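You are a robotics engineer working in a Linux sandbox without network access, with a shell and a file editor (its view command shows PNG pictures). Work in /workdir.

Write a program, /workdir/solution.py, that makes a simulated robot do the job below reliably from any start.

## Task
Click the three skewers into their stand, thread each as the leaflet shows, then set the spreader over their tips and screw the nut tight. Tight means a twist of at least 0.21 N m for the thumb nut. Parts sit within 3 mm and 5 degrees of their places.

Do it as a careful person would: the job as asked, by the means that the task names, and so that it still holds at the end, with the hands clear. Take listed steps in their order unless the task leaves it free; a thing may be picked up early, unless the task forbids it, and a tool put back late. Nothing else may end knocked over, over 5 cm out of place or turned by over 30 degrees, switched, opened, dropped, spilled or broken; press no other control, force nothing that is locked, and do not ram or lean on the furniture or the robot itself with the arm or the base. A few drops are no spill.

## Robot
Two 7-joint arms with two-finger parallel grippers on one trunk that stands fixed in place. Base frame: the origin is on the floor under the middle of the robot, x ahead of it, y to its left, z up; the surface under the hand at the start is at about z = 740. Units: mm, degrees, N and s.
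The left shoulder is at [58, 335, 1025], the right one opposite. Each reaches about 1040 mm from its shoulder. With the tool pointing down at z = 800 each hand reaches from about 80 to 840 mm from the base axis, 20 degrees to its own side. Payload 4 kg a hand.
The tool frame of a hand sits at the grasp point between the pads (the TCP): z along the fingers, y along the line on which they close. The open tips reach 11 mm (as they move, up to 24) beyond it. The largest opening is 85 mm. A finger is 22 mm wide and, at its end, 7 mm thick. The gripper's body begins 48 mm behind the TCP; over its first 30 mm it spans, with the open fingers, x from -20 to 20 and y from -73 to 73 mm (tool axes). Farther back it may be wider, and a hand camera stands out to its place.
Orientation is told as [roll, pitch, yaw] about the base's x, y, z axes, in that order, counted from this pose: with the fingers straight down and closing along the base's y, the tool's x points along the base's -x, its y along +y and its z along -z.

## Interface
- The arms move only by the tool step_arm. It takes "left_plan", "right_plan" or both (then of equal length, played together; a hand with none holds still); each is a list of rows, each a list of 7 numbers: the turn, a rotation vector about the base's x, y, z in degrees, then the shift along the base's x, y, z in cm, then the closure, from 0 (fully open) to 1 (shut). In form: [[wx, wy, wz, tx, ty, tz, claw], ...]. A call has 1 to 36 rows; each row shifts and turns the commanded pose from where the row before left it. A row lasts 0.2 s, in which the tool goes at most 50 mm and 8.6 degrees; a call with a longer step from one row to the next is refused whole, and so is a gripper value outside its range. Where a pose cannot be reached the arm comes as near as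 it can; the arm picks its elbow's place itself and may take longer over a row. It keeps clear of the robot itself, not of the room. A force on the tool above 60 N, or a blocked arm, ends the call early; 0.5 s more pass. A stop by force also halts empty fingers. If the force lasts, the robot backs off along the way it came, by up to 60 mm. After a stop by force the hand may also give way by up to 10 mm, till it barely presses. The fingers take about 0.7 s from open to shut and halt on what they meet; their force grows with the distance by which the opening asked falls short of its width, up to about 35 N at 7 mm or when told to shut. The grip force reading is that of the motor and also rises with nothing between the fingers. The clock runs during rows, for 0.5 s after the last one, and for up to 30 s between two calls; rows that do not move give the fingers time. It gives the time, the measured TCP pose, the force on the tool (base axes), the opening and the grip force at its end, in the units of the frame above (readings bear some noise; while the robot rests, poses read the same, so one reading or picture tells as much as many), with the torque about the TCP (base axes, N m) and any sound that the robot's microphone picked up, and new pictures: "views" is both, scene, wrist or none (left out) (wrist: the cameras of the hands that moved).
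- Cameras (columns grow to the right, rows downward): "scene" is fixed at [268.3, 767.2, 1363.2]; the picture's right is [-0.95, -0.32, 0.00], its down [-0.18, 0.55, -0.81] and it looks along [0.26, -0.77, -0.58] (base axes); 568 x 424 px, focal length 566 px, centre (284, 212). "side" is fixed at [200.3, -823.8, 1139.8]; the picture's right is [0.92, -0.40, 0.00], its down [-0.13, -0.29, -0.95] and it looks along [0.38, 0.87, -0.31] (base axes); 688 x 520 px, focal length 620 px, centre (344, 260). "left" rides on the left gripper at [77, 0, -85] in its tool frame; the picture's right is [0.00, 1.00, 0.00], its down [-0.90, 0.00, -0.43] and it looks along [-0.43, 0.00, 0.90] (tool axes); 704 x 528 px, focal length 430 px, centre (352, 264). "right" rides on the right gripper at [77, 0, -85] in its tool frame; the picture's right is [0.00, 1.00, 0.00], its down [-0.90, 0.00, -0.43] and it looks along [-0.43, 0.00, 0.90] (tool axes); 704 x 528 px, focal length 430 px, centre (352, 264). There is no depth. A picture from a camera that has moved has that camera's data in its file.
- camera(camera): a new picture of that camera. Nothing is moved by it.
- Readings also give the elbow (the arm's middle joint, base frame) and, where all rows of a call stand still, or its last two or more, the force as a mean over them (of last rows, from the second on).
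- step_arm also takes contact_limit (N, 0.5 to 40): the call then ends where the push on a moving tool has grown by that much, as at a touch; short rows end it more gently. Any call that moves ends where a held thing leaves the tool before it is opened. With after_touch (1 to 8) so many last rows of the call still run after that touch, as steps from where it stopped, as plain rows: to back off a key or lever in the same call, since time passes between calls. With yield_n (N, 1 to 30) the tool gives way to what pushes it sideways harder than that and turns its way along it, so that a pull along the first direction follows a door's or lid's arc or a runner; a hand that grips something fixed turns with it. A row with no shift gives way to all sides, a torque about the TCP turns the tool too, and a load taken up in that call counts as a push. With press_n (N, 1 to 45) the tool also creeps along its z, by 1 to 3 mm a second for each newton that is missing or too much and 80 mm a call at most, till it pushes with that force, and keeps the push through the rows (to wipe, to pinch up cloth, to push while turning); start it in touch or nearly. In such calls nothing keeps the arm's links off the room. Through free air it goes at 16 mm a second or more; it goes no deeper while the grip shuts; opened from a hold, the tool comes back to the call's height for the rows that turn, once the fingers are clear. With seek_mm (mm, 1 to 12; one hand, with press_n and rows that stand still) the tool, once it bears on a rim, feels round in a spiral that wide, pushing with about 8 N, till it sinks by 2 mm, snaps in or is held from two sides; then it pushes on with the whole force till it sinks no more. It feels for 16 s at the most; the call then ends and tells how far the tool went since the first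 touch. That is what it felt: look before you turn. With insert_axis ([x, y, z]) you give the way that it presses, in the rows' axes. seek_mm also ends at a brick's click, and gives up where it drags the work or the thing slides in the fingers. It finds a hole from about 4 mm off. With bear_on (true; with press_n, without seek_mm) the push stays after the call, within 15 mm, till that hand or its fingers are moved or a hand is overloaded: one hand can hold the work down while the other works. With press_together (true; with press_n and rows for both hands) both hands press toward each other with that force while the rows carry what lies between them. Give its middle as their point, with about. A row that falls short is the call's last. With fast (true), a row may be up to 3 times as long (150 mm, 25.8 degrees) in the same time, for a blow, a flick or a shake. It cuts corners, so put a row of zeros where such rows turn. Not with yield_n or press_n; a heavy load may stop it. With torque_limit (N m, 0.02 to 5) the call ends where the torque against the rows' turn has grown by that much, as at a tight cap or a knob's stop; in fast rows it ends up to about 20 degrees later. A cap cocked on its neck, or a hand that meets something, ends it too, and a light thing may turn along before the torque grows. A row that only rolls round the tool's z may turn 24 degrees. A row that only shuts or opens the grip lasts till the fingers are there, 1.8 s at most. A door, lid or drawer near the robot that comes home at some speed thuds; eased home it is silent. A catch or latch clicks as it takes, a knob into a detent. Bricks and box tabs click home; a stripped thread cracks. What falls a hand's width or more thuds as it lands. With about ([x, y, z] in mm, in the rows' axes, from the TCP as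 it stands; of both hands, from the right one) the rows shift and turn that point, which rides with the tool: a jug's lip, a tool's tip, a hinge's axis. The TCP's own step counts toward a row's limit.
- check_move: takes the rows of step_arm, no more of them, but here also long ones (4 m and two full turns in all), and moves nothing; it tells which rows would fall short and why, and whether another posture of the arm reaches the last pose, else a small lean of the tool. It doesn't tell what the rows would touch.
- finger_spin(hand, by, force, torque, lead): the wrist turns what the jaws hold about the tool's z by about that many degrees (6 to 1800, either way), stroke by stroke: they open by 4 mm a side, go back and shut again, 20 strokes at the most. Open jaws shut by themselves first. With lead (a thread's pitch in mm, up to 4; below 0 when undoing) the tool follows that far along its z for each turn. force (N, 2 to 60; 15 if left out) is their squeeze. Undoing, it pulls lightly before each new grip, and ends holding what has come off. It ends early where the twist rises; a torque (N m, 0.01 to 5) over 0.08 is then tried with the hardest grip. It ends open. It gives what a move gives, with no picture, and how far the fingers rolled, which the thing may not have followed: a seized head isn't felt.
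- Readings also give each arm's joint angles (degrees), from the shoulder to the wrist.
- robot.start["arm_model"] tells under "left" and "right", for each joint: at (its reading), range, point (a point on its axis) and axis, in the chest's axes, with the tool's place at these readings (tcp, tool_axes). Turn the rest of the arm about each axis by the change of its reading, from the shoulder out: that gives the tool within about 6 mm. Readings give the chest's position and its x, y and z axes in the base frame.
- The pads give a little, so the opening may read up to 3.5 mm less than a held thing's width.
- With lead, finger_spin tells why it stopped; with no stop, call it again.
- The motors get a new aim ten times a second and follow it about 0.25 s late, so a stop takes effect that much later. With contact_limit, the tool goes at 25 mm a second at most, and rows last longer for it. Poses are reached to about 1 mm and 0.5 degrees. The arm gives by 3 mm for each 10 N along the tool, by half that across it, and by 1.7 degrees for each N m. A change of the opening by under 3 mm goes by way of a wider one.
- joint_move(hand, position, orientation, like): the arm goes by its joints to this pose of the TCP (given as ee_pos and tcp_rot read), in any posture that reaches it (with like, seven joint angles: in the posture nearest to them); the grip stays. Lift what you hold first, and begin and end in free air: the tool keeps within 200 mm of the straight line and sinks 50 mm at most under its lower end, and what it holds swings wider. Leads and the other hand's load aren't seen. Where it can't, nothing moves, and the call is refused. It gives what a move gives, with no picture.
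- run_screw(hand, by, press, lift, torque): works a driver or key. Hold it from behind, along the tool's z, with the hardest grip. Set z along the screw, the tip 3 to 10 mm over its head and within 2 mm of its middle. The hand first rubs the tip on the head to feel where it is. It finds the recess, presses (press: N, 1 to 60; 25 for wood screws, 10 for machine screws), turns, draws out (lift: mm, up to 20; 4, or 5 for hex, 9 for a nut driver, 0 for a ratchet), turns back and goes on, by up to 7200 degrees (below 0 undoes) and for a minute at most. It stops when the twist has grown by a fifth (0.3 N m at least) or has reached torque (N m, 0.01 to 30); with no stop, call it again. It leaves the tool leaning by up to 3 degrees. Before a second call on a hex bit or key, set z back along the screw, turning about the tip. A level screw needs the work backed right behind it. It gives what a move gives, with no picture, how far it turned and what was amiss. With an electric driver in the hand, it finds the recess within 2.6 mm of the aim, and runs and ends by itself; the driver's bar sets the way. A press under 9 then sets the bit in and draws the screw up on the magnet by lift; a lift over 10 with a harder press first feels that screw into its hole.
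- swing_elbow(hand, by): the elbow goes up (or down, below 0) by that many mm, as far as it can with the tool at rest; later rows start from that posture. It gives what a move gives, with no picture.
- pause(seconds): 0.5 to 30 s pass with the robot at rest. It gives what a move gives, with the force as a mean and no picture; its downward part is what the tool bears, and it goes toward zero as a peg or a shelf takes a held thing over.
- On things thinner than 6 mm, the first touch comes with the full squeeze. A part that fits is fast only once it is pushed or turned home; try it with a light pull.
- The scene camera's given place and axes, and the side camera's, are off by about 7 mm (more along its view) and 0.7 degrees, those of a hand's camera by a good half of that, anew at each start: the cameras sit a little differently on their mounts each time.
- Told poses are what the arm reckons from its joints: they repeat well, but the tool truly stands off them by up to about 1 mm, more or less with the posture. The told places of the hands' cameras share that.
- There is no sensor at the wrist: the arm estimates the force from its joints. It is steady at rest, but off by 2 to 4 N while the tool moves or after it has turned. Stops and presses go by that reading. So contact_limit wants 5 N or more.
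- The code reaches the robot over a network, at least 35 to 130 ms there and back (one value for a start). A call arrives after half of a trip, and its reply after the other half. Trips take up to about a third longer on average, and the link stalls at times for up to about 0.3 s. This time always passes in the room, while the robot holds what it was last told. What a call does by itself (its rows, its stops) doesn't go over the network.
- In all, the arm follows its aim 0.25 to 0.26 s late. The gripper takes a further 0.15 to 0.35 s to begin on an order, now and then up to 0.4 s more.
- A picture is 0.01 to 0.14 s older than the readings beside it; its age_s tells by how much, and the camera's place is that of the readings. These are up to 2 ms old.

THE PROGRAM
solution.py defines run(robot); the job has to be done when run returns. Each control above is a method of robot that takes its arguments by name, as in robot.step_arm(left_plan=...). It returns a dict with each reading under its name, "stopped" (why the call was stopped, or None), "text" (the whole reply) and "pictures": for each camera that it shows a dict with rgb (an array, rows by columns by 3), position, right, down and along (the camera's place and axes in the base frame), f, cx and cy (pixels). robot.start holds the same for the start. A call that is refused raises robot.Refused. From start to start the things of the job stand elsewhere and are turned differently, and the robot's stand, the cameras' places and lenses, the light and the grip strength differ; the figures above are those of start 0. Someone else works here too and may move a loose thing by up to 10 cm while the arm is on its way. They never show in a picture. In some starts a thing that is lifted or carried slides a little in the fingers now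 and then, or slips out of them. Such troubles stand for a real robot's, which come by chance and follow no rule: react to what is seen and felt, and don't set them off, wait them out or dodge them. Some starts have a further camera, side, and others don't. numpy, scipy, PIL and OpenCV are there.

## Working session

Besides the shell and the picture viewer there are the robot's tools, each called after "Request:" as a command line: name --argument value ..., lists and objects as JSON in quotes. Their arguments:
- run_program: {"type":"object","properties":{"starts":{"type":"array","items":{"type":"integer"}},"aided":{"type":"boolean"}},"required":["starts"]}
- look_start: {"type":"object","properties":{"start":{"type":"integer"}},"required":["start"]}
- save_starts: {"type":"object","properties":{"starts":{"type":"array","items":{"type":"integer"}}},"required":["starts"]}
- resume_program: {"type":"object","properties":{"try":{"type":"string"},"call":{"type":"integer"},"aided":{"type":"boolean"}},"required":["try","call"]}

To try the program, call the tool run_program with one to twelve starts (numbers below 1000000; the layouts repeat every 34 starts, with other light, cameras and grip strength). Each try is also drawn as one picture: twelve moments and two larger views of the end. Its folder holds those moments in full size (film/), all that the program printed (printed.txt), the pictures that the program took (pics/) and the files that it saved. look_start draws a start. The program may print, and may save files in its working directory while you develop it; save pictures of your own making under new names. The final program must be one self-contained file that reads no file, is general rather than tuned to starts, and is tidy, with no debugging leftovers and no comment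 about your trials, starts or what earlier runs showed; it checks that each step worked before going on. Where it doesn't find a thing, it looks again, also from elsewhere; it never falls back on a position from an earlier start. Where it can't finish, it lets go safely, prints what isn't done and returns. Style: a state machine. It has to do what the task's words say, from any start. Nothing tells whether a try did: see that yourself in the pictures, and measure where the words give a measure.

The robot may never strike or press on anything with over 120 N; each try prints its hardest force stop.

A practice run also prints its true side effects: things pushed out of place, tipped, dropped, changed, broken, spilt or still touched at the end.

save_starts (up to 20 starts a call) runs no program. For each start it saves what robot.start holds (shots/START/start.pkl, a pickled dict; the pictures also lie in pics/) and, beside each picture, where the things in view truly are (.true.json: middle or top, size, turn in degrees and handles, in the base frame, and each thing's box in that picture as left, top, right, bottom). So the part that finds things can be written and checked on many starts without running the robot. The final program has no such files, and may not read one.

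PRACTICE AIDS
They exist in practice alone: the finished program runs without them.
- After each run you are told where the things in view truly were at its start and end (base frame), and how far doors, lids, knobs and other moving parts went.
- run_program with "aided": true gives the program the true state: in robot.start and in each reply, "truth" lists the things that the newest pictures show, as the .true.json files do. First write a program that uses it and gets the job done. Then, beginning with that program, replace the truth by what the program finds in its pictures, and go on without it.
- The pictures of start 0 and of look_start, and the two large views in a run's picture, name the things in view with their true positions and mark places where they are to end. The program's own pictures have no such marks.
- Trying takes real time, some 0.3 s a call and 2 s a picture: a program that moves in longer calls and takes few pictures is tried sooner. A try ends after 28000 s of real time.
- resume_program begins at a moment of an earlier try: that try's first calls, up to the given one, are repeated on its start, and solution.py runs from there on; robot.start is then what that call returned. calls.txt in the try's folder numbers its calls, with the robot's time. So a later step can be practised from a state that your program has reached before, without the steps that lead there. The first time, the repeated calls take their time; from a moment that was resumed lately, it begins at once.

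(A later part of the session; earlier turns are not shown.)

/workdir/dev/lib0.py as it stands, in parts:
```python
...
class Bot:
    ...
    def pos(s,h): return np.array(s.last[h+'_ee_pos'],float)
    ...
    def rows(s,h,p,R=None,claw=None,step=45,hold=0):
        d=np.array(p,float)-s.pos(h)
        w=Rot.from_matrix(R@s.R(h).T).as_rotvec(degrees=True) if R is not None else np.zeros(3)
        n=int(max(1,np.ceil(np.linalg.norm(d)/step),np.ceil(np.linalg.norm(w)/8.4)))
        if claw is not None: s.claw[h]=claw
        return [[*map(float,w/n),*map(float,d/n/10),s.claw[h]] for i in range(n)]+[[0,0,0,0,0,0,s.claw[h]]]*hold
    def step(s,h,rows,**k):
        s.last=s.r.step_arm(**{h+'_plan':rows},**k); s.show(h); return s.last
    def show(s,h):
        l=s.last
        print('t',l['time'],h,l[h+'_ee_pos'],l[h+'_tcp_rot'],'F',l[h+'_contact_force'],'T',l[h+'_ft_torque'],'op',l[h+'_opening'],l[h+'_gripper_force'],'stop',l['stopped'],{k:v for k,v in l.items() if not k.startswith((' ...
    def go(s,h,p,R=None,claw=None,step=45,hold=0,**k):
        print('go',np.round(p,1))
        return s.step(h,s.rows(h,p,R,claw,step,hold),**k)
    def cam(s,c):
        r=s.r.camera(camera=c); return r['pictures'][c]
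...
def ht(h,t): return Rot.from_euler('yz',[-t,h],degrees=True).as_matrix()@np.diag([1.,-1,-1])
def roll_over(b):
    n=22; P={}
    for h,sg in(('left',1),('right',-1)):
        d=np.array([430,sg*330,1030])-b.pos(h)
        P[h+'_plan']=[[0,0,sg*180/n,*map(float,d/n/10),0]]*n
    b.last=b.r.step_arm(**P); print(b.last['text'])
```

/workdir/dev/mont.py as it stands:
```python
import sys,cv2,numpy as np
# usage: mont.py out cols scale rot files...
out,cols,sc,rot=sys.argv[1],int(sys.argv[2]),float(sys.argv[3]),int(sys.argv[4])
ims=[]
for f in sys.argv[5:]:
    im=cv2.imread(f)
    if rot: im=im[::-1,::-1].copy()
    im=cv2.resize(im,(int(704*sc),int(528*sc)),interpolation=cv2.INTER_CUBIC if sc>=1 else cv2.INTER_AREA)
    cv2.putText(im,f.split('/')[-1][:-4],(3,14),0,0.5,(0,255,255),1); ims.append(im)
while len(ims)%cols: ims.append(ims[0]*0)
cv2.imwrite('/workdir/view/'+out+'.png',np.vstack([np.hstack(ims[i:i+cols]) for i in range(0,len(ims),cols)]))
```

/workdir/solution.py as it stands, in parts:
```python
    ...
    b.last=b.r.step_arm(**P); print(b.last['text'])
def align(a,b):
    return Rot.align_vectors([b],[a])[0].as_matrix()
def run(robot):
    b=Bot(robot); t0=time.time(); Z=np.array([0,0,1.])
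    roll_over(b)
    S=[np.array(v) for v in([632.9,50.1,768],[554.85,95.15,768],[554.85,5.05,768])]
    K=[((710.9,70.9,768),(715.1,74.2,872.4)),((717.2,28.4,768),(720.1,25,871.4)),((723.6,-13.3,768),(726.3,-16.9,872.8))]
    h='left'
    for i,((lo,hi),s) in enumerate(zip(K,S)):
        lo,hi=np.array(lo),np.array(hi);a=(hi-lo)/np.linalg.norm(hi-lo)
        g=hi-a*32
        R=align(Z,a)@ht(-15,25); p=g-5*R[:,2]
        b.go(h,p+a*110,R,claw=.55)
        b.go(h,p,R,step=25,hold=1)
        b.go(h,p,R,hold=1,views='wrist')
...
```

```bash
cd /workdir; d=$(ls -d runs/* | tail -1); echo $d; ls $d/pics/*.png | xargs -n1 basename | tr '\n' ' '; grep '^t ' $d/printed.txt | sed 's/ left//; s/\] \[[^]]*\] F/] F/; s/ T \[[^]]*\]//; s/stop None {}//' | cut -c1-250
```

```text
runs/005_start0
000_left.png 000_right.png 000_scene.png 000_side.png 006_left.png 007_left.png 013_left.png 014_right.png 042_right.png 046_left.png 051_left.png 052_left.png 059_left.png 086_right.png 090_left.png 094_left.png 095_left.png 101_left.png 104_right.png 107_left.png t 8.2 [716.6, 78.2, 954.7] F [-0.1, -6.1, -5.1] op 38.0 0.0 
t 10.7 [712.0, 73.2, 845.3] F [1.8, -6.8, -4.1] op 38.0 0.1 
t 11.7 [711.9, 73.2, 843.9] F [0.9, -7.4, -4.5] op 38.0 0.0 
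t 13.3 [711.7, 74.1, 845.1] F [1.0, -7.6, -5.0] op 4.8 32.3 
t 14.7 [714.6, 76.0, 885.7] F [1.7, -5.9, -5.6] op 4.8 31.8 
t 15.4 [714.4, 75.9, 924.1] F [1.5, -6.8, -5.7] op 4.8 31.6 
t 17.4 [631.8, 51.9, 919.6] F [0.4, -4.8, -3.0] op 4.8 31.5 
t 18.4 [631.8, 52.2, 877.7] F [0.7, -4.3, -3.6] op 4.8 32.2 
t 19.4 [631.8, 51.9, 878.9] F [1.3, -4.5, -3.5] op 4.8 31.7 
t 22.9 right [630.6, -67.6, 771.7] F [-4.8, 0.2, 20.2] op 85.2 0.2 
t 24.1 [631.0, 51.9, 877.3] F [0.4, -6.0, -2.9] op 4.8 31.5 
t 25.3 [631.7, 51.5, 875.3] F [0.5, -6.1, -3.6] op 4.8 31.8 
t 26.5 [631.3, 51.6, 873.3] F [1.6, -6.4, -3.0] op 4.8 32.0 
t 27.7 [631.0, 51.6, 871.6] F [1.2, -4.7, -2.7] op 4.8 32.1 
t 28.9 [631.0, 51.7, 869.8] F [1.6, -5.1, -3.5] op 4.8 32.3 
t 30.0 [631.4, 52.0, 868.0] F [1.8, -5.1, -1.0] op 4.8 32.1 
t 31.2 [632.0, 52.0, 866.9] F [2.1, -4.8, 1.4] op 4.8 32.3 
t 32.4 [632.8, 53.0, 864.7] F [2.4, -3.5, 0.2] op 4.8 31.9 
t 33.6 [632.8, 52.9, 864.7] F [1.6, -2.2, 3.6] op 4.8 31.9 
t 34.8 [632.8, 52.9, 864.4] F [1.2, -2.1, 5.0] op 4.8 32.2 
t 36.0 [633.3, 53.3, 863.4] F [1.5, -2.1, 6.4] op 4.8 31.1 
t 37.1 [633.5, 53.4, 862.9] F [3.7, -2.0, 8.5] op 4.8 32.0 
t 38.3 [633.6, 53.4, 862.5] F [2.1, -0.8, 11.5] op 4.8 31.6 
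t 39.7 [634.0, 54.0, 860.9] F [3.3, -0.2, 12.3] op 4.8 31.2 
t 40.9 [634.0, 53.9, 860.8] F [2.9, 1.3, 14.3] op 4.8 31.6 
t 42.1 [634.4, 54.3, 858.9] F [2.2, 1.3, 15.0] op 4.8 31.7 
t 43.2 [634.9, 54.6, 858.0] F [3.0, 2.4, 16.6] op 4.8 31.8 
t 44.4 [634.8, 54.6, 858.0] F [2.8, 3.1, 18.9] op 4.8 31.6 
t 45.6 [635.2, 54.4, 857.2] F [2.8, 2.3, 21.5] op 4.8 31.6 
t 46.8 [635.3, 54.7, 856.5] F [2.1, 2.4, 23.2] op 4.8 32.1 
t 48.0 [635.7, 54.8, 855.6] F [1.9, 2.1, 22.9] op 4.8 31.8 
t 49.1 [636.1, 54.8, 854.6] F [1.9, 2.7, 23.2] op 4.8 31.7 
t 50.0 [636.1, 54.8, 854.5] F [4.2, 1.7, 20.3] op 4.8 31.2 
t 52.8 [637.6, 57.5, 853.7] F [3.2, -2.6, -2.2] op 33.6 0.1 
t 54.8 [632.1, 52.0, 938.0] F [0.7, -5.4, -3.2] op 34.0 0.0 
t 57.1 right [599.9, -199.0, 891.6] F [-1.4, 2.0, 3.8] op 85.2 0.1 
t 59.6 [719.7, 22.0, 955.0] F [2.1, -6.2, -5.0] op 38.0 0.1 
t 61.4 [716.6, 26.6, 843.5] F [1.6, -5.5, -4.3] op 38.0 0.0 
t 62.4 [717.6, 27.1, 843.0] F [1.2, -6.5, -2.9] op 38.0 0.1 
t 64.0 [717.3, 26.5, 844.7] F [1.4, -5.5, -3.5] op 4.8 31.8 
t 65.4 [719.1, 24.8, 883.9] F [0.9, -5.4, -4.8] op 4.8 31.9 
t 66.6 [721.8, 20.7, 1013.8] F [1.3, -5.6, -4.5] op 4.8 32.2 
t 68.9 [553.5, 95.4, 1017.9] F [0.7, -6.9, -3.7] op 4.8 31.9 
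t 70.5 [557.3, 93.9, 892.3] F [2.6, -6.9, 14.6] op 4.8 31.8 
t 71.5 [555.3, 95.0, 884.2] F [1.8, -6.8, 21.7] op 4.8 31.5 
t 72.7 [555.7, 94.1, 883.4] F [1.9, -6.4, 23.4] op 4.8 31.6 
t 73.8 [556.2, 94.2, 882.1] F [2.3, -6.8, 23.7] op 4.8 32.0 
t 75.1 [556.2, 93.7, 879.8] F [3.0, -6.7, 24.5] op 4.8 31.4 
t 76.3 [556.4, 94.0, 877.9] F [2.5, -7.3, 24.7] op 4.8 32.4 
t 77.4 [555.9, 94.2, 876.3] F [2.6, -7.1, 24.2] op 4.8 32.5 
t 78.6 [556.2, 94.0, 873.7] F [2.9, -7.7, 24.2] op 4.8 31.8 
t 79.8 [555.7, 93.8, 872.5] F [3.1, -7.4, 25.6] op 4.8 31.6 
t 81.0 [556.0, 94.0, 869.8] F [3.6, -6.8, 25.8] op 4.8 31.5 
t 82.2 [555.6, 93.7, 868.2] F [3.7, -6.3, 25.2] op 4.8 31.9 
t 83.3 [555.5, 94.0, 865.9] F [3.4, -7.5, 24.5] op 4.8 32.3 
t 84.5 [556.3, 93.7, 864.4] F [3.6, -7.9, 24.8] op 4.8 31.9 
t 85.7 [556.0, 94.1, 861.9] F [3.0, -7.9, 24.9] op 4.8 32.0 
t 86.9 [556.2, 94.0, 859.9] F [2.6, -7.8, 25.0] op 4.8 32.4 
t 88.1 [556.6, 93.9, 858.3] F [2.6, -8.4, 24.8] op 4.8 32.3 
t 89.3 [556.8, 93.8, 856.4] F [3.6, -8.1, 25.4] op 4.8 32.0 
t 90.4 [557.3, 93.7, 854.6] F [3.4, -7.4, 26.3] op 4.8 31.7 
t 91.6 [557.3, 93.1, 852.8] F [3.7, -8.2, 25.3] op 4.8 31.7 
t 92.8 [557.9, 92.9, 850.8] F [5.1, -8.1, 24.4] op 4.8 32.1 
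t 94.0 [557.5, 93.2, 849.1] F [5.5, -8.6, 26.7] op 4.8 31.9 
t 95.2 [558.1, 93.1, 846.7] F [6.2, -9.4, 25.3] op 4.8 31.0 
t 96.3 [558.1, 93.2, 844.4] F [5.7, -8.9, 24.7] op 4.8 31.8 
t 97.5 [558.4, 93.0, 842.3] F [5.6, -9.3, 23.8] op 4.8 32.5 
t 98.4 [557.7, 93.7, 841.8] F [6.0, -9.1, 19.1] op 4.8 32.0 
t 101.1 [557.4, 94.0, 842.5] F [1.2, -5.0, -4.7] op 34.0 0.2 
t 102.3 [548.3, 98.7, 924.2] F [0.7, -5.9, -3.6] op 34.0 0.0 
t 104.8 [725.9, -18.1, 955.4] F [1.2, -6.1, -5.1] op 38.0 0.1 
t 107.3 [723.7, -16.4, 845.2] F [1.8, -5.2, -3.3] op 38.0 0.0 
t 108.3 [723.6, -15.2, 845.2] F [2.1, -5.2, -4.4] op 38.0 0.1 
t 109.9 [723.6, -15.4, 845.3] F [1.6, -4.9, -5.0] op 4.8 31.9 
t 111.5 [724.0, -17.3, 885.6] F [2.5, -5.5, -5.3] op 4.8 31.8 
t 112.7 [728.3, -20.9, 1015.3] F [1.1, -6.3, -7.0] op 4.8 31.8 
t 114.9 [554.3, 5.5, 1018.6] F [1.3, -6.3, -4.1] op 4.8 31.3 
t 117.2 [552.2, 4.6, 878.9] F [2.0, -6.8, -5.5] op 4.8 32.2 
t 118.2 [551.8, 5.4, 877.8] F [1.9, -6.6, -4.5] op 4.8 31.6 
t 121.0 [555.8, 4.6, 867.3] F [-2.0, 0.5, 1.0] op 4.8 31.6 stop stopped in row 11 (left hand): the force on the tool changed by as much as was asked; the commanded pose now lies on the row's line, as far along as the tool got {'stopped in row 11 (lef
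t 121.8 [555.5, 5.0, 870.6] F [-1.4, 0.5, -1.2] op 4.8 31.6 
t 123.8 [555.6, 4.9, 870.6] F [-1.5, 1.0, -0.8] op 34.0 0.0 
t 125.0 [554.9, 4.7, 970.4] F [-0.7, -0.1, -1.5] op 34.0 0.0 
t 129.2 right [449.9, -331.1, 999.4] F [-5.9, 4.9, 1.0] op 85.2 0.1 
```

```bash
cd /workdir/runs/005_start0/pics; python3 /workdir/dev/mont.py a 3 0.8 0 007_left.png 013_left.png 014_right.png 042_right.png 046_left.png 059_left.png 086_right.png 101_left.png 104_right.png
```

```text
(no output)
```

View /workdir/view/a.png

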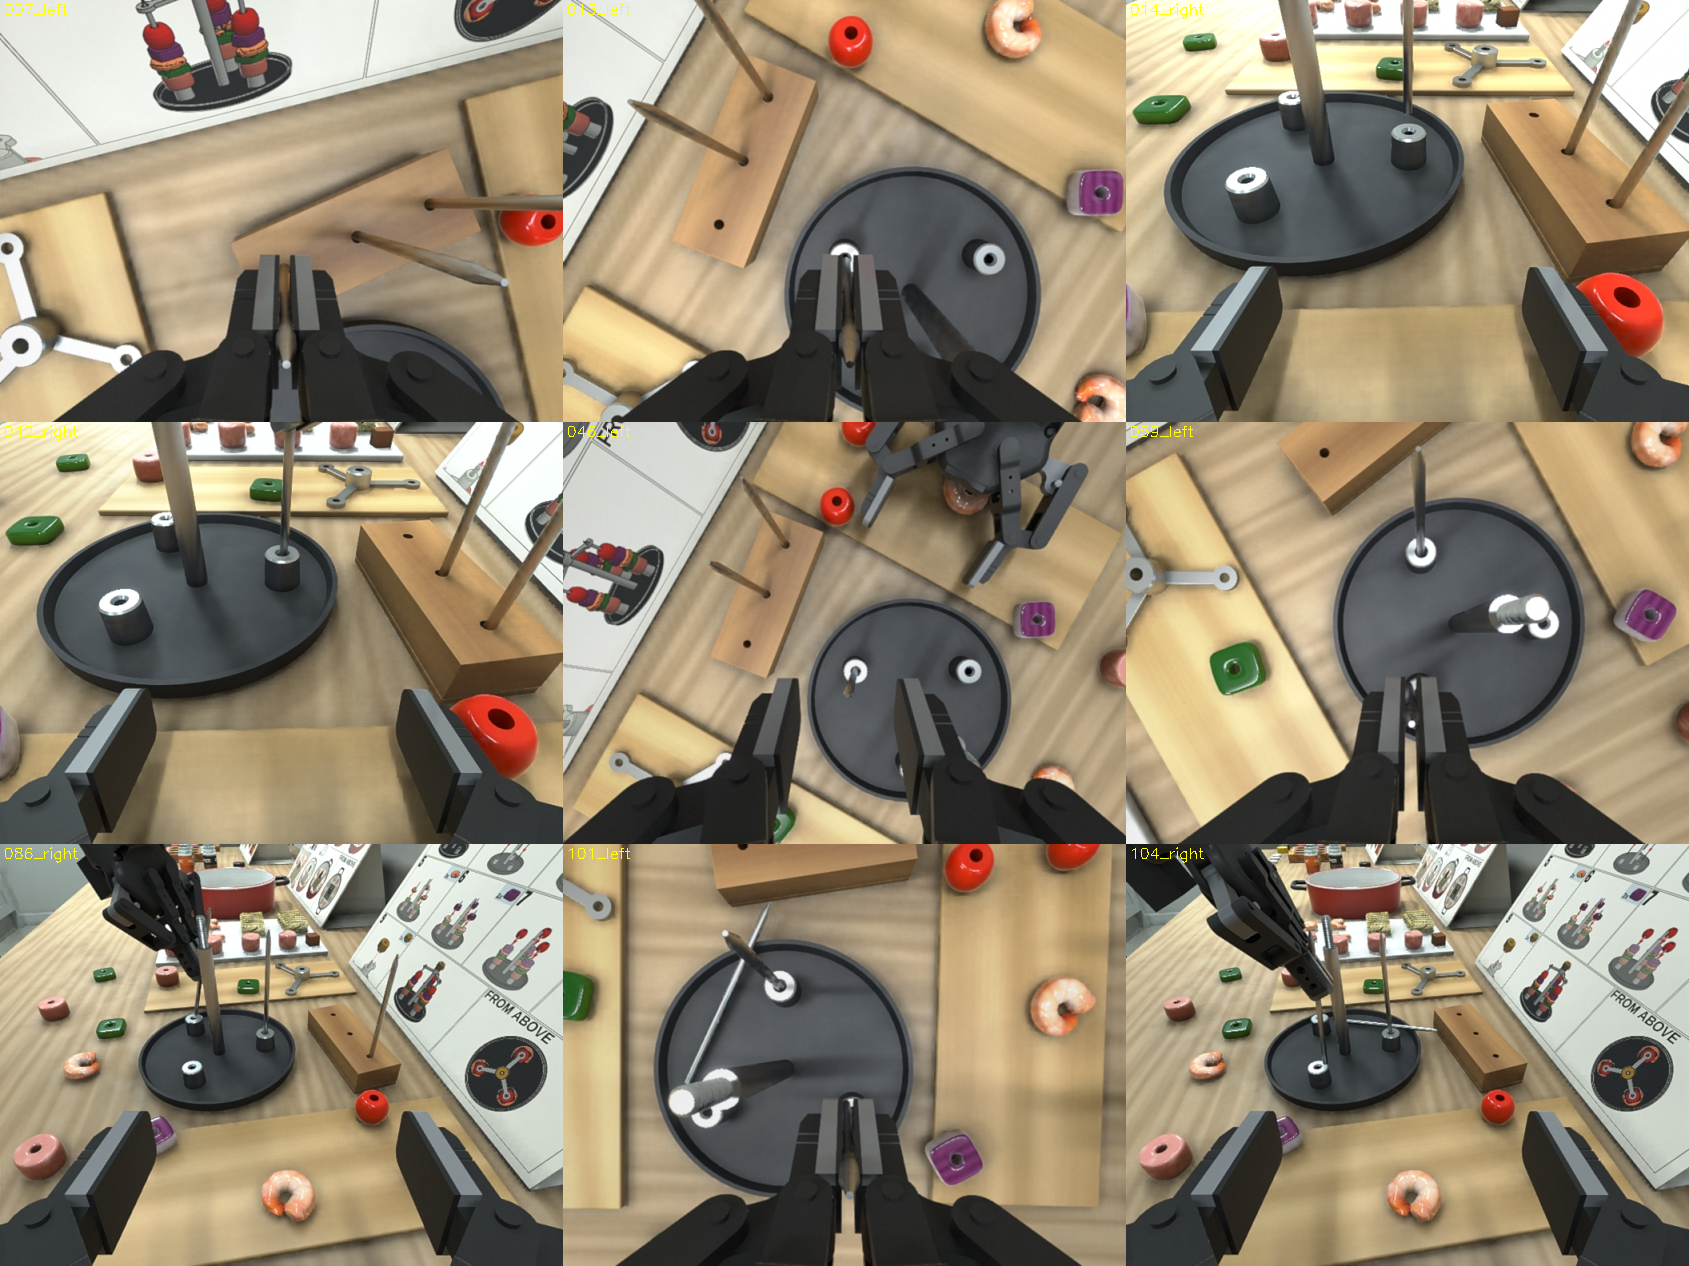

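```bash
cd /workdir/dev; python3 - <<'E'
s=open('lib0.py').read()
i=s.index("        print('t',l['time']"); j=s.index("    def go(")
s=s[:i]+"        print(l['time'],h[0],l[h+'_ee_pos'],'F',l[h+'_contact_force'],'op',l[h+'_opening'],{k[:40]:str(v)[:150] for k,v in l.items() if not k.startswith(('left_','right_','chest')) and 'joints allow' not in k and k not in('time','text','pictures','stopped','truth')} or '',file=LOG,flush=True)\n"+s[j:]
s=s.replace("        print('go',np.round(p,1))\n","").replace("; print(b.last['text'])","").replace("R0=np","LOG=open('log.txt','w')\nR0=np",1)
s+='''
def align(a,b):
    return Rot.align_vectors([b],[a])[0].as_matrix()
def path(b,h,pts,claw=None,hold=1,**k):
    if claw is not None: b.claw[h]=claw
    p,R=b.pos(h),b.R(h);rows=[]
    for q,Q,st in pts:
        d=np.array(q,float)-p;w=Rot.from_matrix(Q@R.T).as_rotvec(degrees=True)
        n=int(max(1,np.ceil(np.linalg.norm(d)/st),np.ceil(np.linalg.norm(w)/8.4)))
        rows+=[[*map(float,w/n),*map(float,d/n/10),b.claw[h]]]*n;p,R=np.array(q,float),Q
    rows+=[[0,0,0,0,0,0,b.claw[h]]]*hold
    while len(rows)>36: b.step(h,rows[:30]);rows=rows[30:]
    return b.step(h,rows,**k)
'''
open('lib0.py','w').write(s)
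E
cat > e4.py <<'E'
def run(robot):
    b=Bot(robot); t0=time.time(); Z=np.array([0,0,1.])
    roll_over(b)
    S=[np.array(v) for v in([632.9,50.1,768],[554.85,95.15,768],[554.85,5.05,768])]
    K=[((710.9,70.9,768),(715.1,74.2,872.4)),((717.2,28.4,768),(720.1,25,871.4)),((723.6,-13.3,768),(726.3,-16.9,872.8))]
    h='left'
    b.go('right',[560,-150,880],ht(75,70))
    for i,((lo,hi),s) in enumerate(zip(K,S)):
        lo,hi=np.array(lo),np.array(hi);a=(hi-lo)/np.linalg.norm(hi-lo)
        g=hi-a*32
        R=align(Z,a)@ht(-15,18); p=g-5*R[:,2]
        path(b,h,[(p+a*110,R,45),(p,R,30)],claw=.55)
        b.go(h,p,R,claw=1,hold=4)
        R2=ht([-5,-45,35][i],18); p2=s+Z*96-5*R2[:,2]
        path(b,h,[(p+a*40,R,15),(p+a*160,R,45),(p2+Z*140,R2,45),(p2+Z*40,R2,45)])
        b.go(h,p2+Z*10,R2,hold=1,views='wrist',contact_limit=10)
        b.go(h,p2+Z*10,R2,hold=1)
        b.cam('right')
        if i<1:
          F0=np.array(b.last[h+'_contact_force'])
          for k in range(22):
            r=b.step(h,[[0,0,0,0,0,-.2,1],[0,0,0,0,0,0,1],[0,0,0,0,0,0,1]])
            if np.linalg.norm(np.array(r[h+'_contact_force'])-F0)>24: break
        elif i==1:
            b.step(h,[[0,0,0,0,0,-.3,1]]*16,contact_limit=22)
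        else:
            b.step(h,[[0,0,0,0,0,0,1]]*16,press_n=22,seek_mm=4,insert_axis=[0,0,-1]); print(b.last['text'][-500:],file=LOG)
        b.cam('right')
        b.step(h,[[0,0,0,0,0,.4,1]])
        b.go(h,b.pos(h),claw=.75,hold=3)
        b.go(h,b.pos(h)+Z*100,views='wrist')
    b.cam('right')
    print('real',time.time()-t0)
E
cat lib0.py e4.py > ../solution.py
```

```text
(no output)
```

Request:
run_program --starts '[34,68]'

```text
start 34: the program ran to its end; ended at 86 s after 57 calls; force stops 0; side effects: none; picture: runs/006_start34/film.png
truly, at the start (base frame, mm): skewer stand middle [581.0, 50.0, 817.0], turned -90.0 degrees; sausage round middle [362.0, 175.0, 750.0], turned 7.0 degrees; sausage round middle [429.0, -69.0, 750.0], turned -59.0 degrees; sausage round middle [504.0, 235.0, 756.0], turned -27.0 degrees; green pepper square middle [443.0, 122.0, 745.0], turned -179.0 degrees; green pepper square middle [621.0, 192.0, 751.0], turned 79.0 degrees; green pepper square middle [400.0, 285.0, 745.0], turned 18.0 degrees; curled shrimp middle [313.0, -33.0, 747.0], turned -19.0 degrees; curled shrimp middle [613.0, -137.0, 753.0], turned -61.0 degrees; curled shrimp middle [427.0, 51.0, 747.0], turned 80.0 degrees; red onion square middle [817.0, -274.0, 746.0], turned 115.0 degrees; red onion square middle [487.0, -213.0, 746.0], turned 22.0 degrees; red onion square middle [511.0, -69.0, 752.0], turned 29.0 degrees; cherry tomato middle [715.0, -137.0, 758.0], turned 69.0 degrees; cherry tomato middle [397.0, -134.0, 752.0], turned 64.0 degrees; cherry tomato middle [699.0, -71.0, 758.0], turned -81.0 degrees
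truly, at the end (base frame, mm): skewer stand middle [581.0, 50.0, 817.0], turned -90.0 degrees; sausage round middle [362.0, 175.0, 750.0], turned 7.0 degrees; sausage round middle [429.0, -69.0, 750.0], turned -59.0 degrees; sausage round middle [504.0, 235.0, 756.0], turned -27.0 degrees; green pepper square middle [443.0, 122.0, 745.0], turned -179.0 degrees; green pepper square middle [621.0, 192.0, 751.0], turned 79.0 degrees; green pepper square middle [400.0, 285.0, 745.0], turned 18.0 degrees; curled shrimp middle [313.0, -33.0, 747.0], turned -19.0 degrees; curled shrimp middle [613.0, -137.0, 753.0], turned -61.0 degrees; curled shrimp middle [427.0, 51.0, 747.0], turned 80.0 degrees; red onion square middle [817.0, -274.0, 746.0], turned 115.0 degrees; red onion square middle [487.0, -213.0, 746.0], turned 22.0 degrees; red onion square middle [511.0, -69.0, 752.0], turned 29.0 degrees; cherry tomato middle [715.0, -137.0, 758.0], turned 69.0 degrees; cherry tomato middle [397.0, -134.0, 752.0], turned 64.0 degrees; cherry tomato middle [699.0, -71.0, 758.0], turned -81.0 degrees
real 157.04909777641296

start 68: the program ran to its end; ended at 90 s after 57 calls; force stops 0; side effects: none; picture: runs/006_start68/film.png
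truly, at the start (base frame, mm): skewer stand middle [581.0, 50.0, 817.0], turned -90.0 degrees; sausage round middle [362.0, 175.0, 750.0], turned 7.0 degrees; sausage round middle [429.0, -69.0, 750.0], turned -59.0 degrees; sausage round middle [504.0, 235.0, 756.0], turned -27.0 degrees; green pepper square middle [443.0, 122.0, 745.0], turned -179.0 degrees; green pepper square middle [621.0, 192.0, 751.0], turned 79.0 degrees; green pepper square middle [400.0, 285.0, 745.0], turned 18.0 degrees; curled shrimp middle [313.0, -33.0, 747.0], turned -19.0 degrees; curled shrimp middle [613.0, -137.0, 753.0], turned -61.0 degrees; curled shrimp middle [427.0, 52.0, 747.0], turned 80.0 degrees; red onion square middle [817.0, -274.0, 746.0], turned 115.0 degrees; red onion square middle [487.0, -213.0, 746.0], turned 22.0 degrees; red onion square middle [511.0, -69.0, 752.0], turned 30.0 degrees; cherry tomato middle [715.0, -137.0, 758.0], turned 69.0 degrees; cherry tomato middle [397.0, -134.0, 752.0], turned 64.0 degrees; cherry tomato middle [699.0, -71.0, 758.0], turned -81.0 degrees
truly, at the end (base frame, mm): skewer stand middle [581.0, 49.0, 817.0], turned -91.0 degrees; sausage round middle [362.0, 175.0, 750.0], turned 7.0 degrees; sausage round middle [429.0, -69.0, 750.0], turned -59.0 degrees; sausage round middle [504.0, 235.0, 756.0], turned -27.0 degrees; green pepper square middle [443.0, 122.0, 745.0], turned -179.0 degrees; green pepper square middle [621.0, 192.0, 751.0], turned 79.0 degrees; green pepper square middle [400.0, 285.0, 745.0], turned 18.0 degrees; curled shrimp middle [313.0, -33.0, 747.0], turned -19.0 degrees; curled shrimp middle [613.0, -137.0, 753.0], turned -61.0 degrees; curled shrimp middle [427.0, 52.0, 747.0],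 turned 80.0 degrees; red onion square middle [817.0, -274.0, 746.0], turned 115.0 degrees; red onion square middle [487.0, -213.0, 746.0], turned 22.0 degrees; red onion square middle [511.0, -69.0, 752.0], turned 30.0 degrees; cherry tomato middle [715.0, -137.0, 758.0], turned 69.0 degrees; cherry tomato middle [397.0, -134.0, 752.0], turned 64.0 degrees; cherry tomato middle [699.0, -71.0, 758.0], turned -81.0 degrees
real 159.55577850341797
```

```bash
cd /workdir; for d in $(ls -d runs/* | tail -2); do echo $d; ls $d; ls $d/pics/*.png | xargs -n1 basename | tr '\n' ' '; cat $(find $d -name log.txt); done
```

```text
runs/006_start34
calls.txt
film
film.png
log.txt
pics
printed.txt
solution.py
000_left.png 000_right.png 000_scene.png 000_side.png 008_left.png 010_right.png 038_right.png 041_left.png 047_left.png 049_right.png 052_right.png 055_left.png 061_left.png 063_right.png 066_right.png 069_left.png 070_right.png 8.0 r [559.6, -149.4, 881.3] F [-0.1, -0.2, 2.9] op 85.3 
11.4 l [712.5, 74.2, 844.9] F [2.7, 0.6, -2.6] op 38.1 
13.0 l [712.5, 74.0, 844.7] F [3.0, 0.1, -1.6] op 4.9 
16.3 l [631.2, 49.3, 909.1] F [3.4, 3.5, -1.1] op 4.9 
18.2 l [631.8, 50.2, 879.0] F [-0.6, -1.7, -1.1] op 4.9 
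19.2 l [631.9, 50.1, 879.3] F [0.0, -1.6, -1.3] op 4.9 
20.4 l [631.3, 50.8, 876.4] F [-2.1, -1.2, -0.4] op 4.9 
21.5 l [631.0, 50.6, 874.5] F [-1.6, -2.5, -0.4] op 4.9 
22.7 l [631.1, 50.6, 872.4] F [-0.5, -1.0, 0.1] op 4.9 
23.9 l [631.3, 50.6, 870.2] F [-2.1, -1.8, 1.0] op 4.9 
25.0 l [631.1, 50.4, 868.2] F [0.2, -0.8, -0.2] op 4.9 
26.1 l [631.2, 50.5, 866.3] F [-0.5, -0.1, 0.9] op 4.9 
27.3 l [631.3, 50.6, 864.1] F [-1.0, -1.7, 1.3] op 4.9 
28.4 l [631.0, 50.5, 863.1] F [-1.3, -1.2, 0.1] op 4.9 
29.6 l [631.0, 50.7, 860.8] F [-1.6, -1.9, -0.4] op 4.9 
30.7 l [631.0, 50.6, 858.8] F [-1.9, -0.4, -1.1] op 4.9 
31.9 l [630.8, 50.7, 856.7] F [-2.5, -1.9, -1.4] op 4.9 
33.0 l [630.9, 50.6, 854.6] F [-1.0, -0.5, 1.3] op 4.9 
34.2 l [631.0, 50.5, 852.5] F [-1.8, -1.1, 1.6] op 4.9 
35.3 l [630.9, 50.7, 850.7] F [-2.1, -0.8, 2.3] op 4.9 
36.5 l [630.8, 50.5, 849.1] F [-0.6, 0.5, -0.1] op 4.9 
37.7 l [631.4, 50.2, 848.0] F [-1.0, 0.1, 2.4] op 4.9 {'heard': 'snap'}
38.8 l [631.4, 50.2, 847.9] F [-3.0, 0.3, 4.8] op 4.9 
40.0 l [631.5, 50.1, 848.0] F [-4.3, 0.4, 7.2] op 4.9 
41.1 l [631.4, 50.2, 848.0] F [-3.3, -0.5, 9.2] op 4.9 
42.3 l [631.6, 50.1, 848.0] F [-5.5, 0.8, 13.7] op 4.9 
43.5 l [631.8, 50.2, 847.9] F [-5.1, 1.0, 15.5] op 4.9 
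44.7 l [631.7, 50.1, 847.9] F [-5.5, 1.3, 18.4] op 4.9 
45.5 l [631.7, 50.1, 848.0] F [-3.8, 0.6, 12.4] op 4.9 
47.6 l [631.6, 50.1, 847.9] F [-1.3, -1.6, 0.1] op 20.8 
48.8 l [630.2, 51.0, 938.5] F [-1.9, -1.5, -0.7] op 20.8 
51.0 l [718.2, 25.5, 844.2] F [0.1, -2.2, 2.0] op 38.1 
52.5 l [718.3, 26.3, 844.3] F [-1.8, -3.0, 1.6] op 4.9 
56.2 l [552.9, 96.2, 908.4] F [-1.7, 0.7, 0.4] op 4.9 
58.1 l [553.7, 96.4, 878.9] F [-0.7, -3.2, -1.6] op 4.9 
59.1 l [554.2, 96.9, 879.2] F [-1.3, -2.4, -0.5] op 4.9 
62.9 l [555.2, 95.0, 847.5] F [1.6, 1.2, 2.3] op 4.9 {'heard': 'snap', 'stopped in row 16 (left hand)': "the force on the tool changed by as much as was asked; the commanded pose now lies on the row's line, as far along as the tool got"}
63.9 l [554.7, 95.8, 851.6] F [1.3, 0.8, -1.3] op 4.9 {'heard': 'pop'}
65.6 l [554.5, 96.2, 851.3] F [1.4, 0.1, -0.9] op 20.8 
66.9 l [554.0, 96.3, 951.5] F [1.4, 0.1, -0.6] op 20.8 
69.7 l [724.7, -15.5, 845.0] F [2.0, 2.5, 0.8] op 38.1 
71.3 l [724.7, -15.6, 845.9] F [2.7, 1.6, -1.7] op 4.9 
75.2 l [552.7, 4.0, 907.9] F [2.9, 2.3, -0.6] op 4.9 
77.2 l [553.3, 4.1, 879.2] F [-0.9, -1.5, -0.9] op 4.9 
78.1 l [554.3, 5.0, 878.6] F [-1.6, -2.0, -0.5] op 4.9 
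82.1 l [555.8, 5.1, 849.4] F [-3.1, -2.1, -0.2] op 4.9 {'the left tool went since the first touch': '[1.8, 1.2, -0.7]', 'heard': 'snap', 'stopped in row 16 (left hand)': 'it sank and bears again, or is held from two sides; the commanded pose is now the measured one'}
ing: 85.3
right_gripper_force: 0.0
right_joint angles: [-51.8, 79.4, -67.8, 107.0, -11.4, 21.5, 105.9]
right_elbow: [307.9, -659.9, 1108.0]
left joints allow a turn about the tool's z of: [290.0, -140.0]
the left tool went since the first touch: [1.8, 1.2, -0.7]
chest position: [-0.1, 0.0, 1024.8]
chest axes: [[1.0, 0.0, 0.0], [0.0, 1.0, 0.0], [0.0, 0.0, 1.0]]
heard: snap
stopped in row 16 (left hand): it sank and bears again, or is held from two sides; the commanded pose is now the measured one
83.1 l [555.7, 5.4, 853.2] F [-1.2, -0.6, 1.1] op 4.9 {'heard': 'pop'}
84.8 l [556.6, 4.7, 853.2] F [0.1, -1.4, 1.0] op 20.8 
86.0 l [555.7, 5.0, 953.1] F [-0.6, -0.5, -0.8] op 20.8 
runs/006_start68
calls.txt
film
film.png
log.txt
pics
printed.txt
solution.py
000_left.png 000_right.png 000_scene.png 000_side.png 008_left.png 011_right.png 038_right.png 042_left.png 048_left.png 050_right.png 053_right.png 056_left.png 062_left.png 064_right.png 067_right.png 070_left.png 071_right.png 8.2 r [560.4, -149.5, 879.2] F [3.0, 2.9, 3.0] op 85.1 
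11.6 l [712.5, 73.0, 844.8] F [0.4, -1.2, 0.3] op 38.1 
13.2 l [712.4, 73.1, 844.6] F [0.4, -1.1, 0.1] op 4.8 
16.4 l [631.2, 50.9, 908.6] F [1.2, -1.2, -0.1] op 4.8 
18.5 l [631.2, 50.1, 878.8] F [0.0, 1.1, -0.1] op 4.8 
19.5 l [632.2, 50.5, 879.0] F [-0.4, 0.8, -0.2] op 4.8 
20.9 l [632.0, 50.6, 877.1] F [-0.6, 1.1, 0.1] op 4.8 
22.1 l [632.1, 50.5, 875.3] F [-1.2, 1.1, 0.5] op 4.8 
23.3 l [632.1, 50.6, 873.3] F [-0.7, 1.2, 0.4] op 4.8 
24.5 l [631.2, 50.3, 871.2] F [-0.7, 1.4, 0.3] op 4.8 
25.8 l [631.4, 50.1, 869.2] F [-1.2, 1.0, 0.0] op 4.8 
27.0 l [631.3, 50.3, 867.2] F [-1.3, 0.5, 0.0] op 4.8 
28.2 l [631.2, 50.2, 865.4] F [-1.1, 0.5, 1.0] op 4.8 
29.6 l [631.0, 50.6, 862.7] F [-0.3, 0.7, -0.3] op 4.8 
30.8 l [631.5, 50.6, 860.9] F [-0.2, 0.2, 0.3] op 4.8 
32.0 l [631.5, 50.5, 858.8] F [0.6, 0.0, -0.1] op 4.8 
33.3 l [631.7, 50.8, 856.8] F [0.1, 0.8, 0.6] op 4.8 
34.5 l [631.5, 50.8, 854.5] F [0.1, 0.3, 0.1] op 4.8 
35.7 l [631.5, 50.9, 852.6] F [0.1, 0.8, 0.4] op 4.8 
36.9 l [631.4, 50.8, 850.5] F [-0.1, 0.8, 0.3] op 4.8 
38.1 l [631.3, 50.7, 849.2] F [0.2, 0.7, 0.8] op 4.8 
39.4 l [631.5, 50.4, 848.1] F [-0.4, 0.3, 1.7] op 4.8 {'heard': 'snap'}
40.6 l [631.5, 50.3, 848.1] F [-1.4, 1.1, 5.1] op 4.8 
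41.8 l [631.5, 50.3, 848.1] F [-2.2, 2.0, 7.7] op 4.8 
43.0 l [631.6, 50.2, 848.1] F [-3.5, 2.4, 10.5] op 4.8 
44.3 l [631.6, 50.2, 848.1] F [-4.4, 3.0, 12.9] op 4.8 
45.5 l [632.0, 50.1, 846.1] F [-3.4, 2.2, 13.1] op 4.8 
46.7 l [632.1, 50.1, 845.6] F [-3.2, 2.8, 14.9] op 4.8 
47.7 l [632.1, 50.2, 845.6] F [-0.8, 0.6, 9.7] op 4.8 
49.9 l [632.0, 50.2, 845.6] F [-0.5, 0.7, -0.3] op 20.7 
51.1 l [631.3, 50.9, 938.5] F [-0.4, 0.7, -0.6] op 20.7 
53.4 l [717.8, 25.8, 844.6] F [-1.2, 1.7, -0.2] op 38.1 
55.0 l [718.8, 26.1, 844.5] F [-1.4, 1.7, -0.3] op 4.8 
58.7 l [553.1, 96.1, 908.5] F [0.1, 0.8, 0.1] op 4.8 
60.7 l [553.9, 96.5, 878.4] F [-1.3, 0.4, -1.0] op 4.8 
61.8 l [553.9, 96.4, 878.7] F [-1.5, 0.6, -1.2] op 4.8 
65.7 l [554.6, 94.4, 839.8] F [-2.3, -0.3, 14.1] op 4.8 {'heard': 'snap'}
66.7 l [554.6, 94.4, 839.8] F [-1.2, -1.4, 8.4] op 4.8 
68.8 l [554.6, 94.4, 839.9] F [0.2, 0.3, 0.1] op 20.7 
70.0 l [553.6, 96.2, 935.4] F [2.1, -0.1, 0.2] op 20.7 
73.1 l [724.8, -15.2, 845.1] F [1.0, -1.0, 1.1] op 38.1 
74.7 l [723.8, -15.8, 845.0] F [1.5, -0.9, 1.2] op 4.8 
78.8 l [553.4, 3.5, 908.9] F [0.0, -1.3, 0.0] op 4.8 
80.8 l [554.0, 4.4, 879.3] F [0.3, 0.3, -0.6] op 4.8 
81.8 l [553.7, 4.1, 878.5] F [0.5, 0.6, 0.0] op 4.8 
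85.7 l [554.6, 5.3, 848.4] F [0.1, 1.9, 0.2] op 4.8 {'the left tool went since the first touch': '[1.2, 0.8, -1.1]', 'heard': 'snap', 'stopped in row 16 (left hand)': 'it sank and bears again, or is held from two sides; the commanded pose is now the measured one'}
pening: 85.1
right_gripper_force: 0.0
right_joint angles: [-52.7, 82.2, -71.5, 107.0, 3.0, 20.9, 92.7]
right_elbow: [304.0, -667.0, 1088.0]
left joints allow a turn about the tool's z of: [290.0, -140.0]
the left tool went since the first touch: [1.2, 0.8, -1.1]
chest position: [0.0, -0.2, 1024.8]
chest axes: [[1.0, 0.0, 0.0], [0.0, 1.0, 0.0], [0.0, 0.0, 1.0]]
heard: snap
stopped in row 16 (left hand): it sank and bears again, or is held from two sides; the commanded pose is now the measured one
86.6 l [554.6, 5.4, 852.3] F [0.4, 1.1, -1.7] op 4.8 {'heard': 'pop'}
88.5 l [554.8, 5.4, 852.2] F [0.8, 1.3, -0.9] op 20.7 
89.7 l [554.3, 5.5, 952.3] F [0.4, -1.4, 0.0] op 20.7 
```

```bash
cd /workdir/dev; cat > e5.py <<'E'
def run(robot):
    b=Bot(robot); t0=time.time(); Z=np.array([0,0,1.])
    T=robot.start['truth']
    roll_over(b)
    S=[np.array(v) for v in([632.9,50.1,768],[554.85,95.15,768],[554.85,5.05,768])]
    K=[((710.9,70.9,768),(715.1,74.2,872.4)),((717.2,28.4,768),(720.1,25,871.4)),((723.6,-13.3,768),(726.3,-16.9,872.8))]
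    h='left'
    b.go('right',[560,-150,900],ht(75,80))
    for i,((lo,hi),s) in enumerate(zip(K,S)):
        lo,hi=np.array(lo),np.array(hi);a=(hi-lo)/np.linalg.norm(hi-lo)
        g=hi-a*32
        R=align(Z,a)@ht(-15,18); p=g-5*R[:,2]
        path(b,h,[(p+a*110,R,45),(p,R,30)],claw=.55)
        b.go(h,p,R,claw=1)
        R2=ht([-5,-45,35][i],18); p2=s+Z*96-5*R2[:,2]
        path(b,h,[(p+a*40,R,15),(p+a*160,R,45),(p2+Z*140,R2,45),(p2+Z*40,R2,45)])
        b.go(h,p2+Z*10,R2,hold=1,contact_limit=10)
        b.step(h,[[0,0,0,0,0,-.4,1]]*12,contact_limit=8)
        b.step(h,[[0,0,0,0,0,0,.75]]);b.claw[h]=.75
        b.go(h,b.pos(h)+Z*100)
    def thread(h,xy,hd,s,hd2,t=18,low=845):
        o=min(T,key=lambda o:np.hypot(*(np.array(o['centre'][:2])-xy)));print(o['name'],o['yaw'],hd,hd2,file=LOG)
        R=ht(hd,t);c=np.array(o['centre'],float);f=np.array([np.cos(np.radians(hd)),np.sin(np.radians(hd)),0])
        p=c-f*4;p[2]=o['foot_top_z'][0]+26.5+(3 if o['size'][2]>15 else 0)
        loc=R.T@(c-p)
        q=b.pos(h);q[2]=950
        path(b,h,[(q,b.R(h),45),([p[0],p[1],950],R,45),(p+Z*40,R,45)],claw=.35,views='wrist')
        b.go(h,p,R,step=20,hold=1)
        b.go(h,p,R,claw=1)
        R2=ht(hd2,t);p2=np.array([s[0],s[1],900])-R2@loc
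        path(b,h,[([p[0],p[1],950],R,45),([p2[0],p2[1],950],R2,45),(p2,R2,45)])
        b.go(h,p2,R2,hold=1,views='wrist')
        b.step(h,[[0,0,0,0,0,-(900-low)/100,1]]*10,contact_limit=8)
        cl=1-(o['size'][0]+10)/85
        b.step(h,[[0,0,0,0,0,0,cl]]);b.claw[h]=cl
        r=robot.camera(camera='right' if h=='left' else 'left')
        print([(t['name'],t['centre'],t['yaw'],t['tilt']) for t in r['truth'] if np.hypot(t['centre'][0]-s[0],t['centre'][1]-s[1])<10],file=LOG)
    thread('left',[362,175],-30,S[1],-60)
    thread('left',[504,235],-30,S[0],0)
    thread('left',[443,122],1,S[1],-60)
    thread('left',[621,192],-11,S[0],0)
    thread('left',[427,52],-10,S[1],-60)
    path(b,h,[(b.pos(h)+Z*100,b.R(h),45),([560,250,950],ht(-75,60),45),([560,250,900],ht(-75,80),45)])
    thread('right',[613,-137],29,S[0],0)
    thread('right',[487,-213],22,S[0],0)
    thread('right',[715,-137],20,S[0],0)
    h='right'
    path(b,h,[(b.pos(h)+Z*100,b.R(h),45),([560,-150,950],ht(75,60),45),([560,-150,900],ht(75,90),45)])
    h='left';print('spreader',file=LOG)
    R=ht(0,18);c=np.array([705.55,214.85,746]);p=c+[-2,0,4+27];loc=R.T@(c-p)
    path(b,h,[([600,250,950],R,45),([p[0],p[1],950],R,45),(p+Z*40,R,45)],claw=.5)
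    b.go(h,p,R,step=20,hold=1)
    b.go(h,p,R,claw=1)
    p2=np.array([580.85,50.1,902])-R@loc
    path(b,h,[([p[0],p[1],960],R,45),([p2[0],p2[1],960],R,45),(p2,R,45)])
    b.go(h,p2,R,hold=1,views='wrist');b.cam('right')
    b.step(h,[[0,0,0,0,0,-.4,1]]*11,contact_limit=8,views='wrist')
    b.step(h,[[0,0,0,0,0,0,.55]]);b.claw[h]=.55
    b.go(h,b.pos(h)+Z*70,views='wrist');b.cam('right')
    path(b,h,[([560,250,950],ht(-75,60),45),([560,220,880],ht(-80,95),45)],claw=0)
    h='right';print('nut',file=LOG)
    R=ht(20,0);c=np.array([646.1,-220.8,740]);p=c+[0,0,28];loc=R.T@(c-p)
    path(b,h,[([600,-220,950],R,45),([p[0],p[1],950],R,45),(p+Z*40,R,45)],claw=.4,views='wrist')
    b.go(h,p,R,step=20,hold=1)
    b.go(h,p,R,claw=1)
    p2=np.array([580.85,50.1,902])-R@loc
    path(b,h,[([p[0],p[1],945],R,45),([p2[0],p2[1],945],R,45),(p2,R,45)])
    b.go(h,p2,R,hold=1,views='wrist');b.cam('left')
    b.step(h,[[0,0,0,0,0,-.2,1]]*11,contact_limit=6);b.cam('left')
    for k in range(5):
        b.last=robot.finger_spin(hand=h,by=1080,lead=1.25,torque=0.3);b.show(h);print(b.last[h+'_tcp_rot'],b.last[h+'_ft_torque'],b.last['text'].split('chest axes')[1][60:],file=LOG);b.cam('left')
    b.go(h,b.pos(h)+Z*50,views='wrist');b.cam('left')
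    print('real',time.time()-t0)
E
cat lib0.py e5.py > ../solution.py
```

```text
(no output)
```

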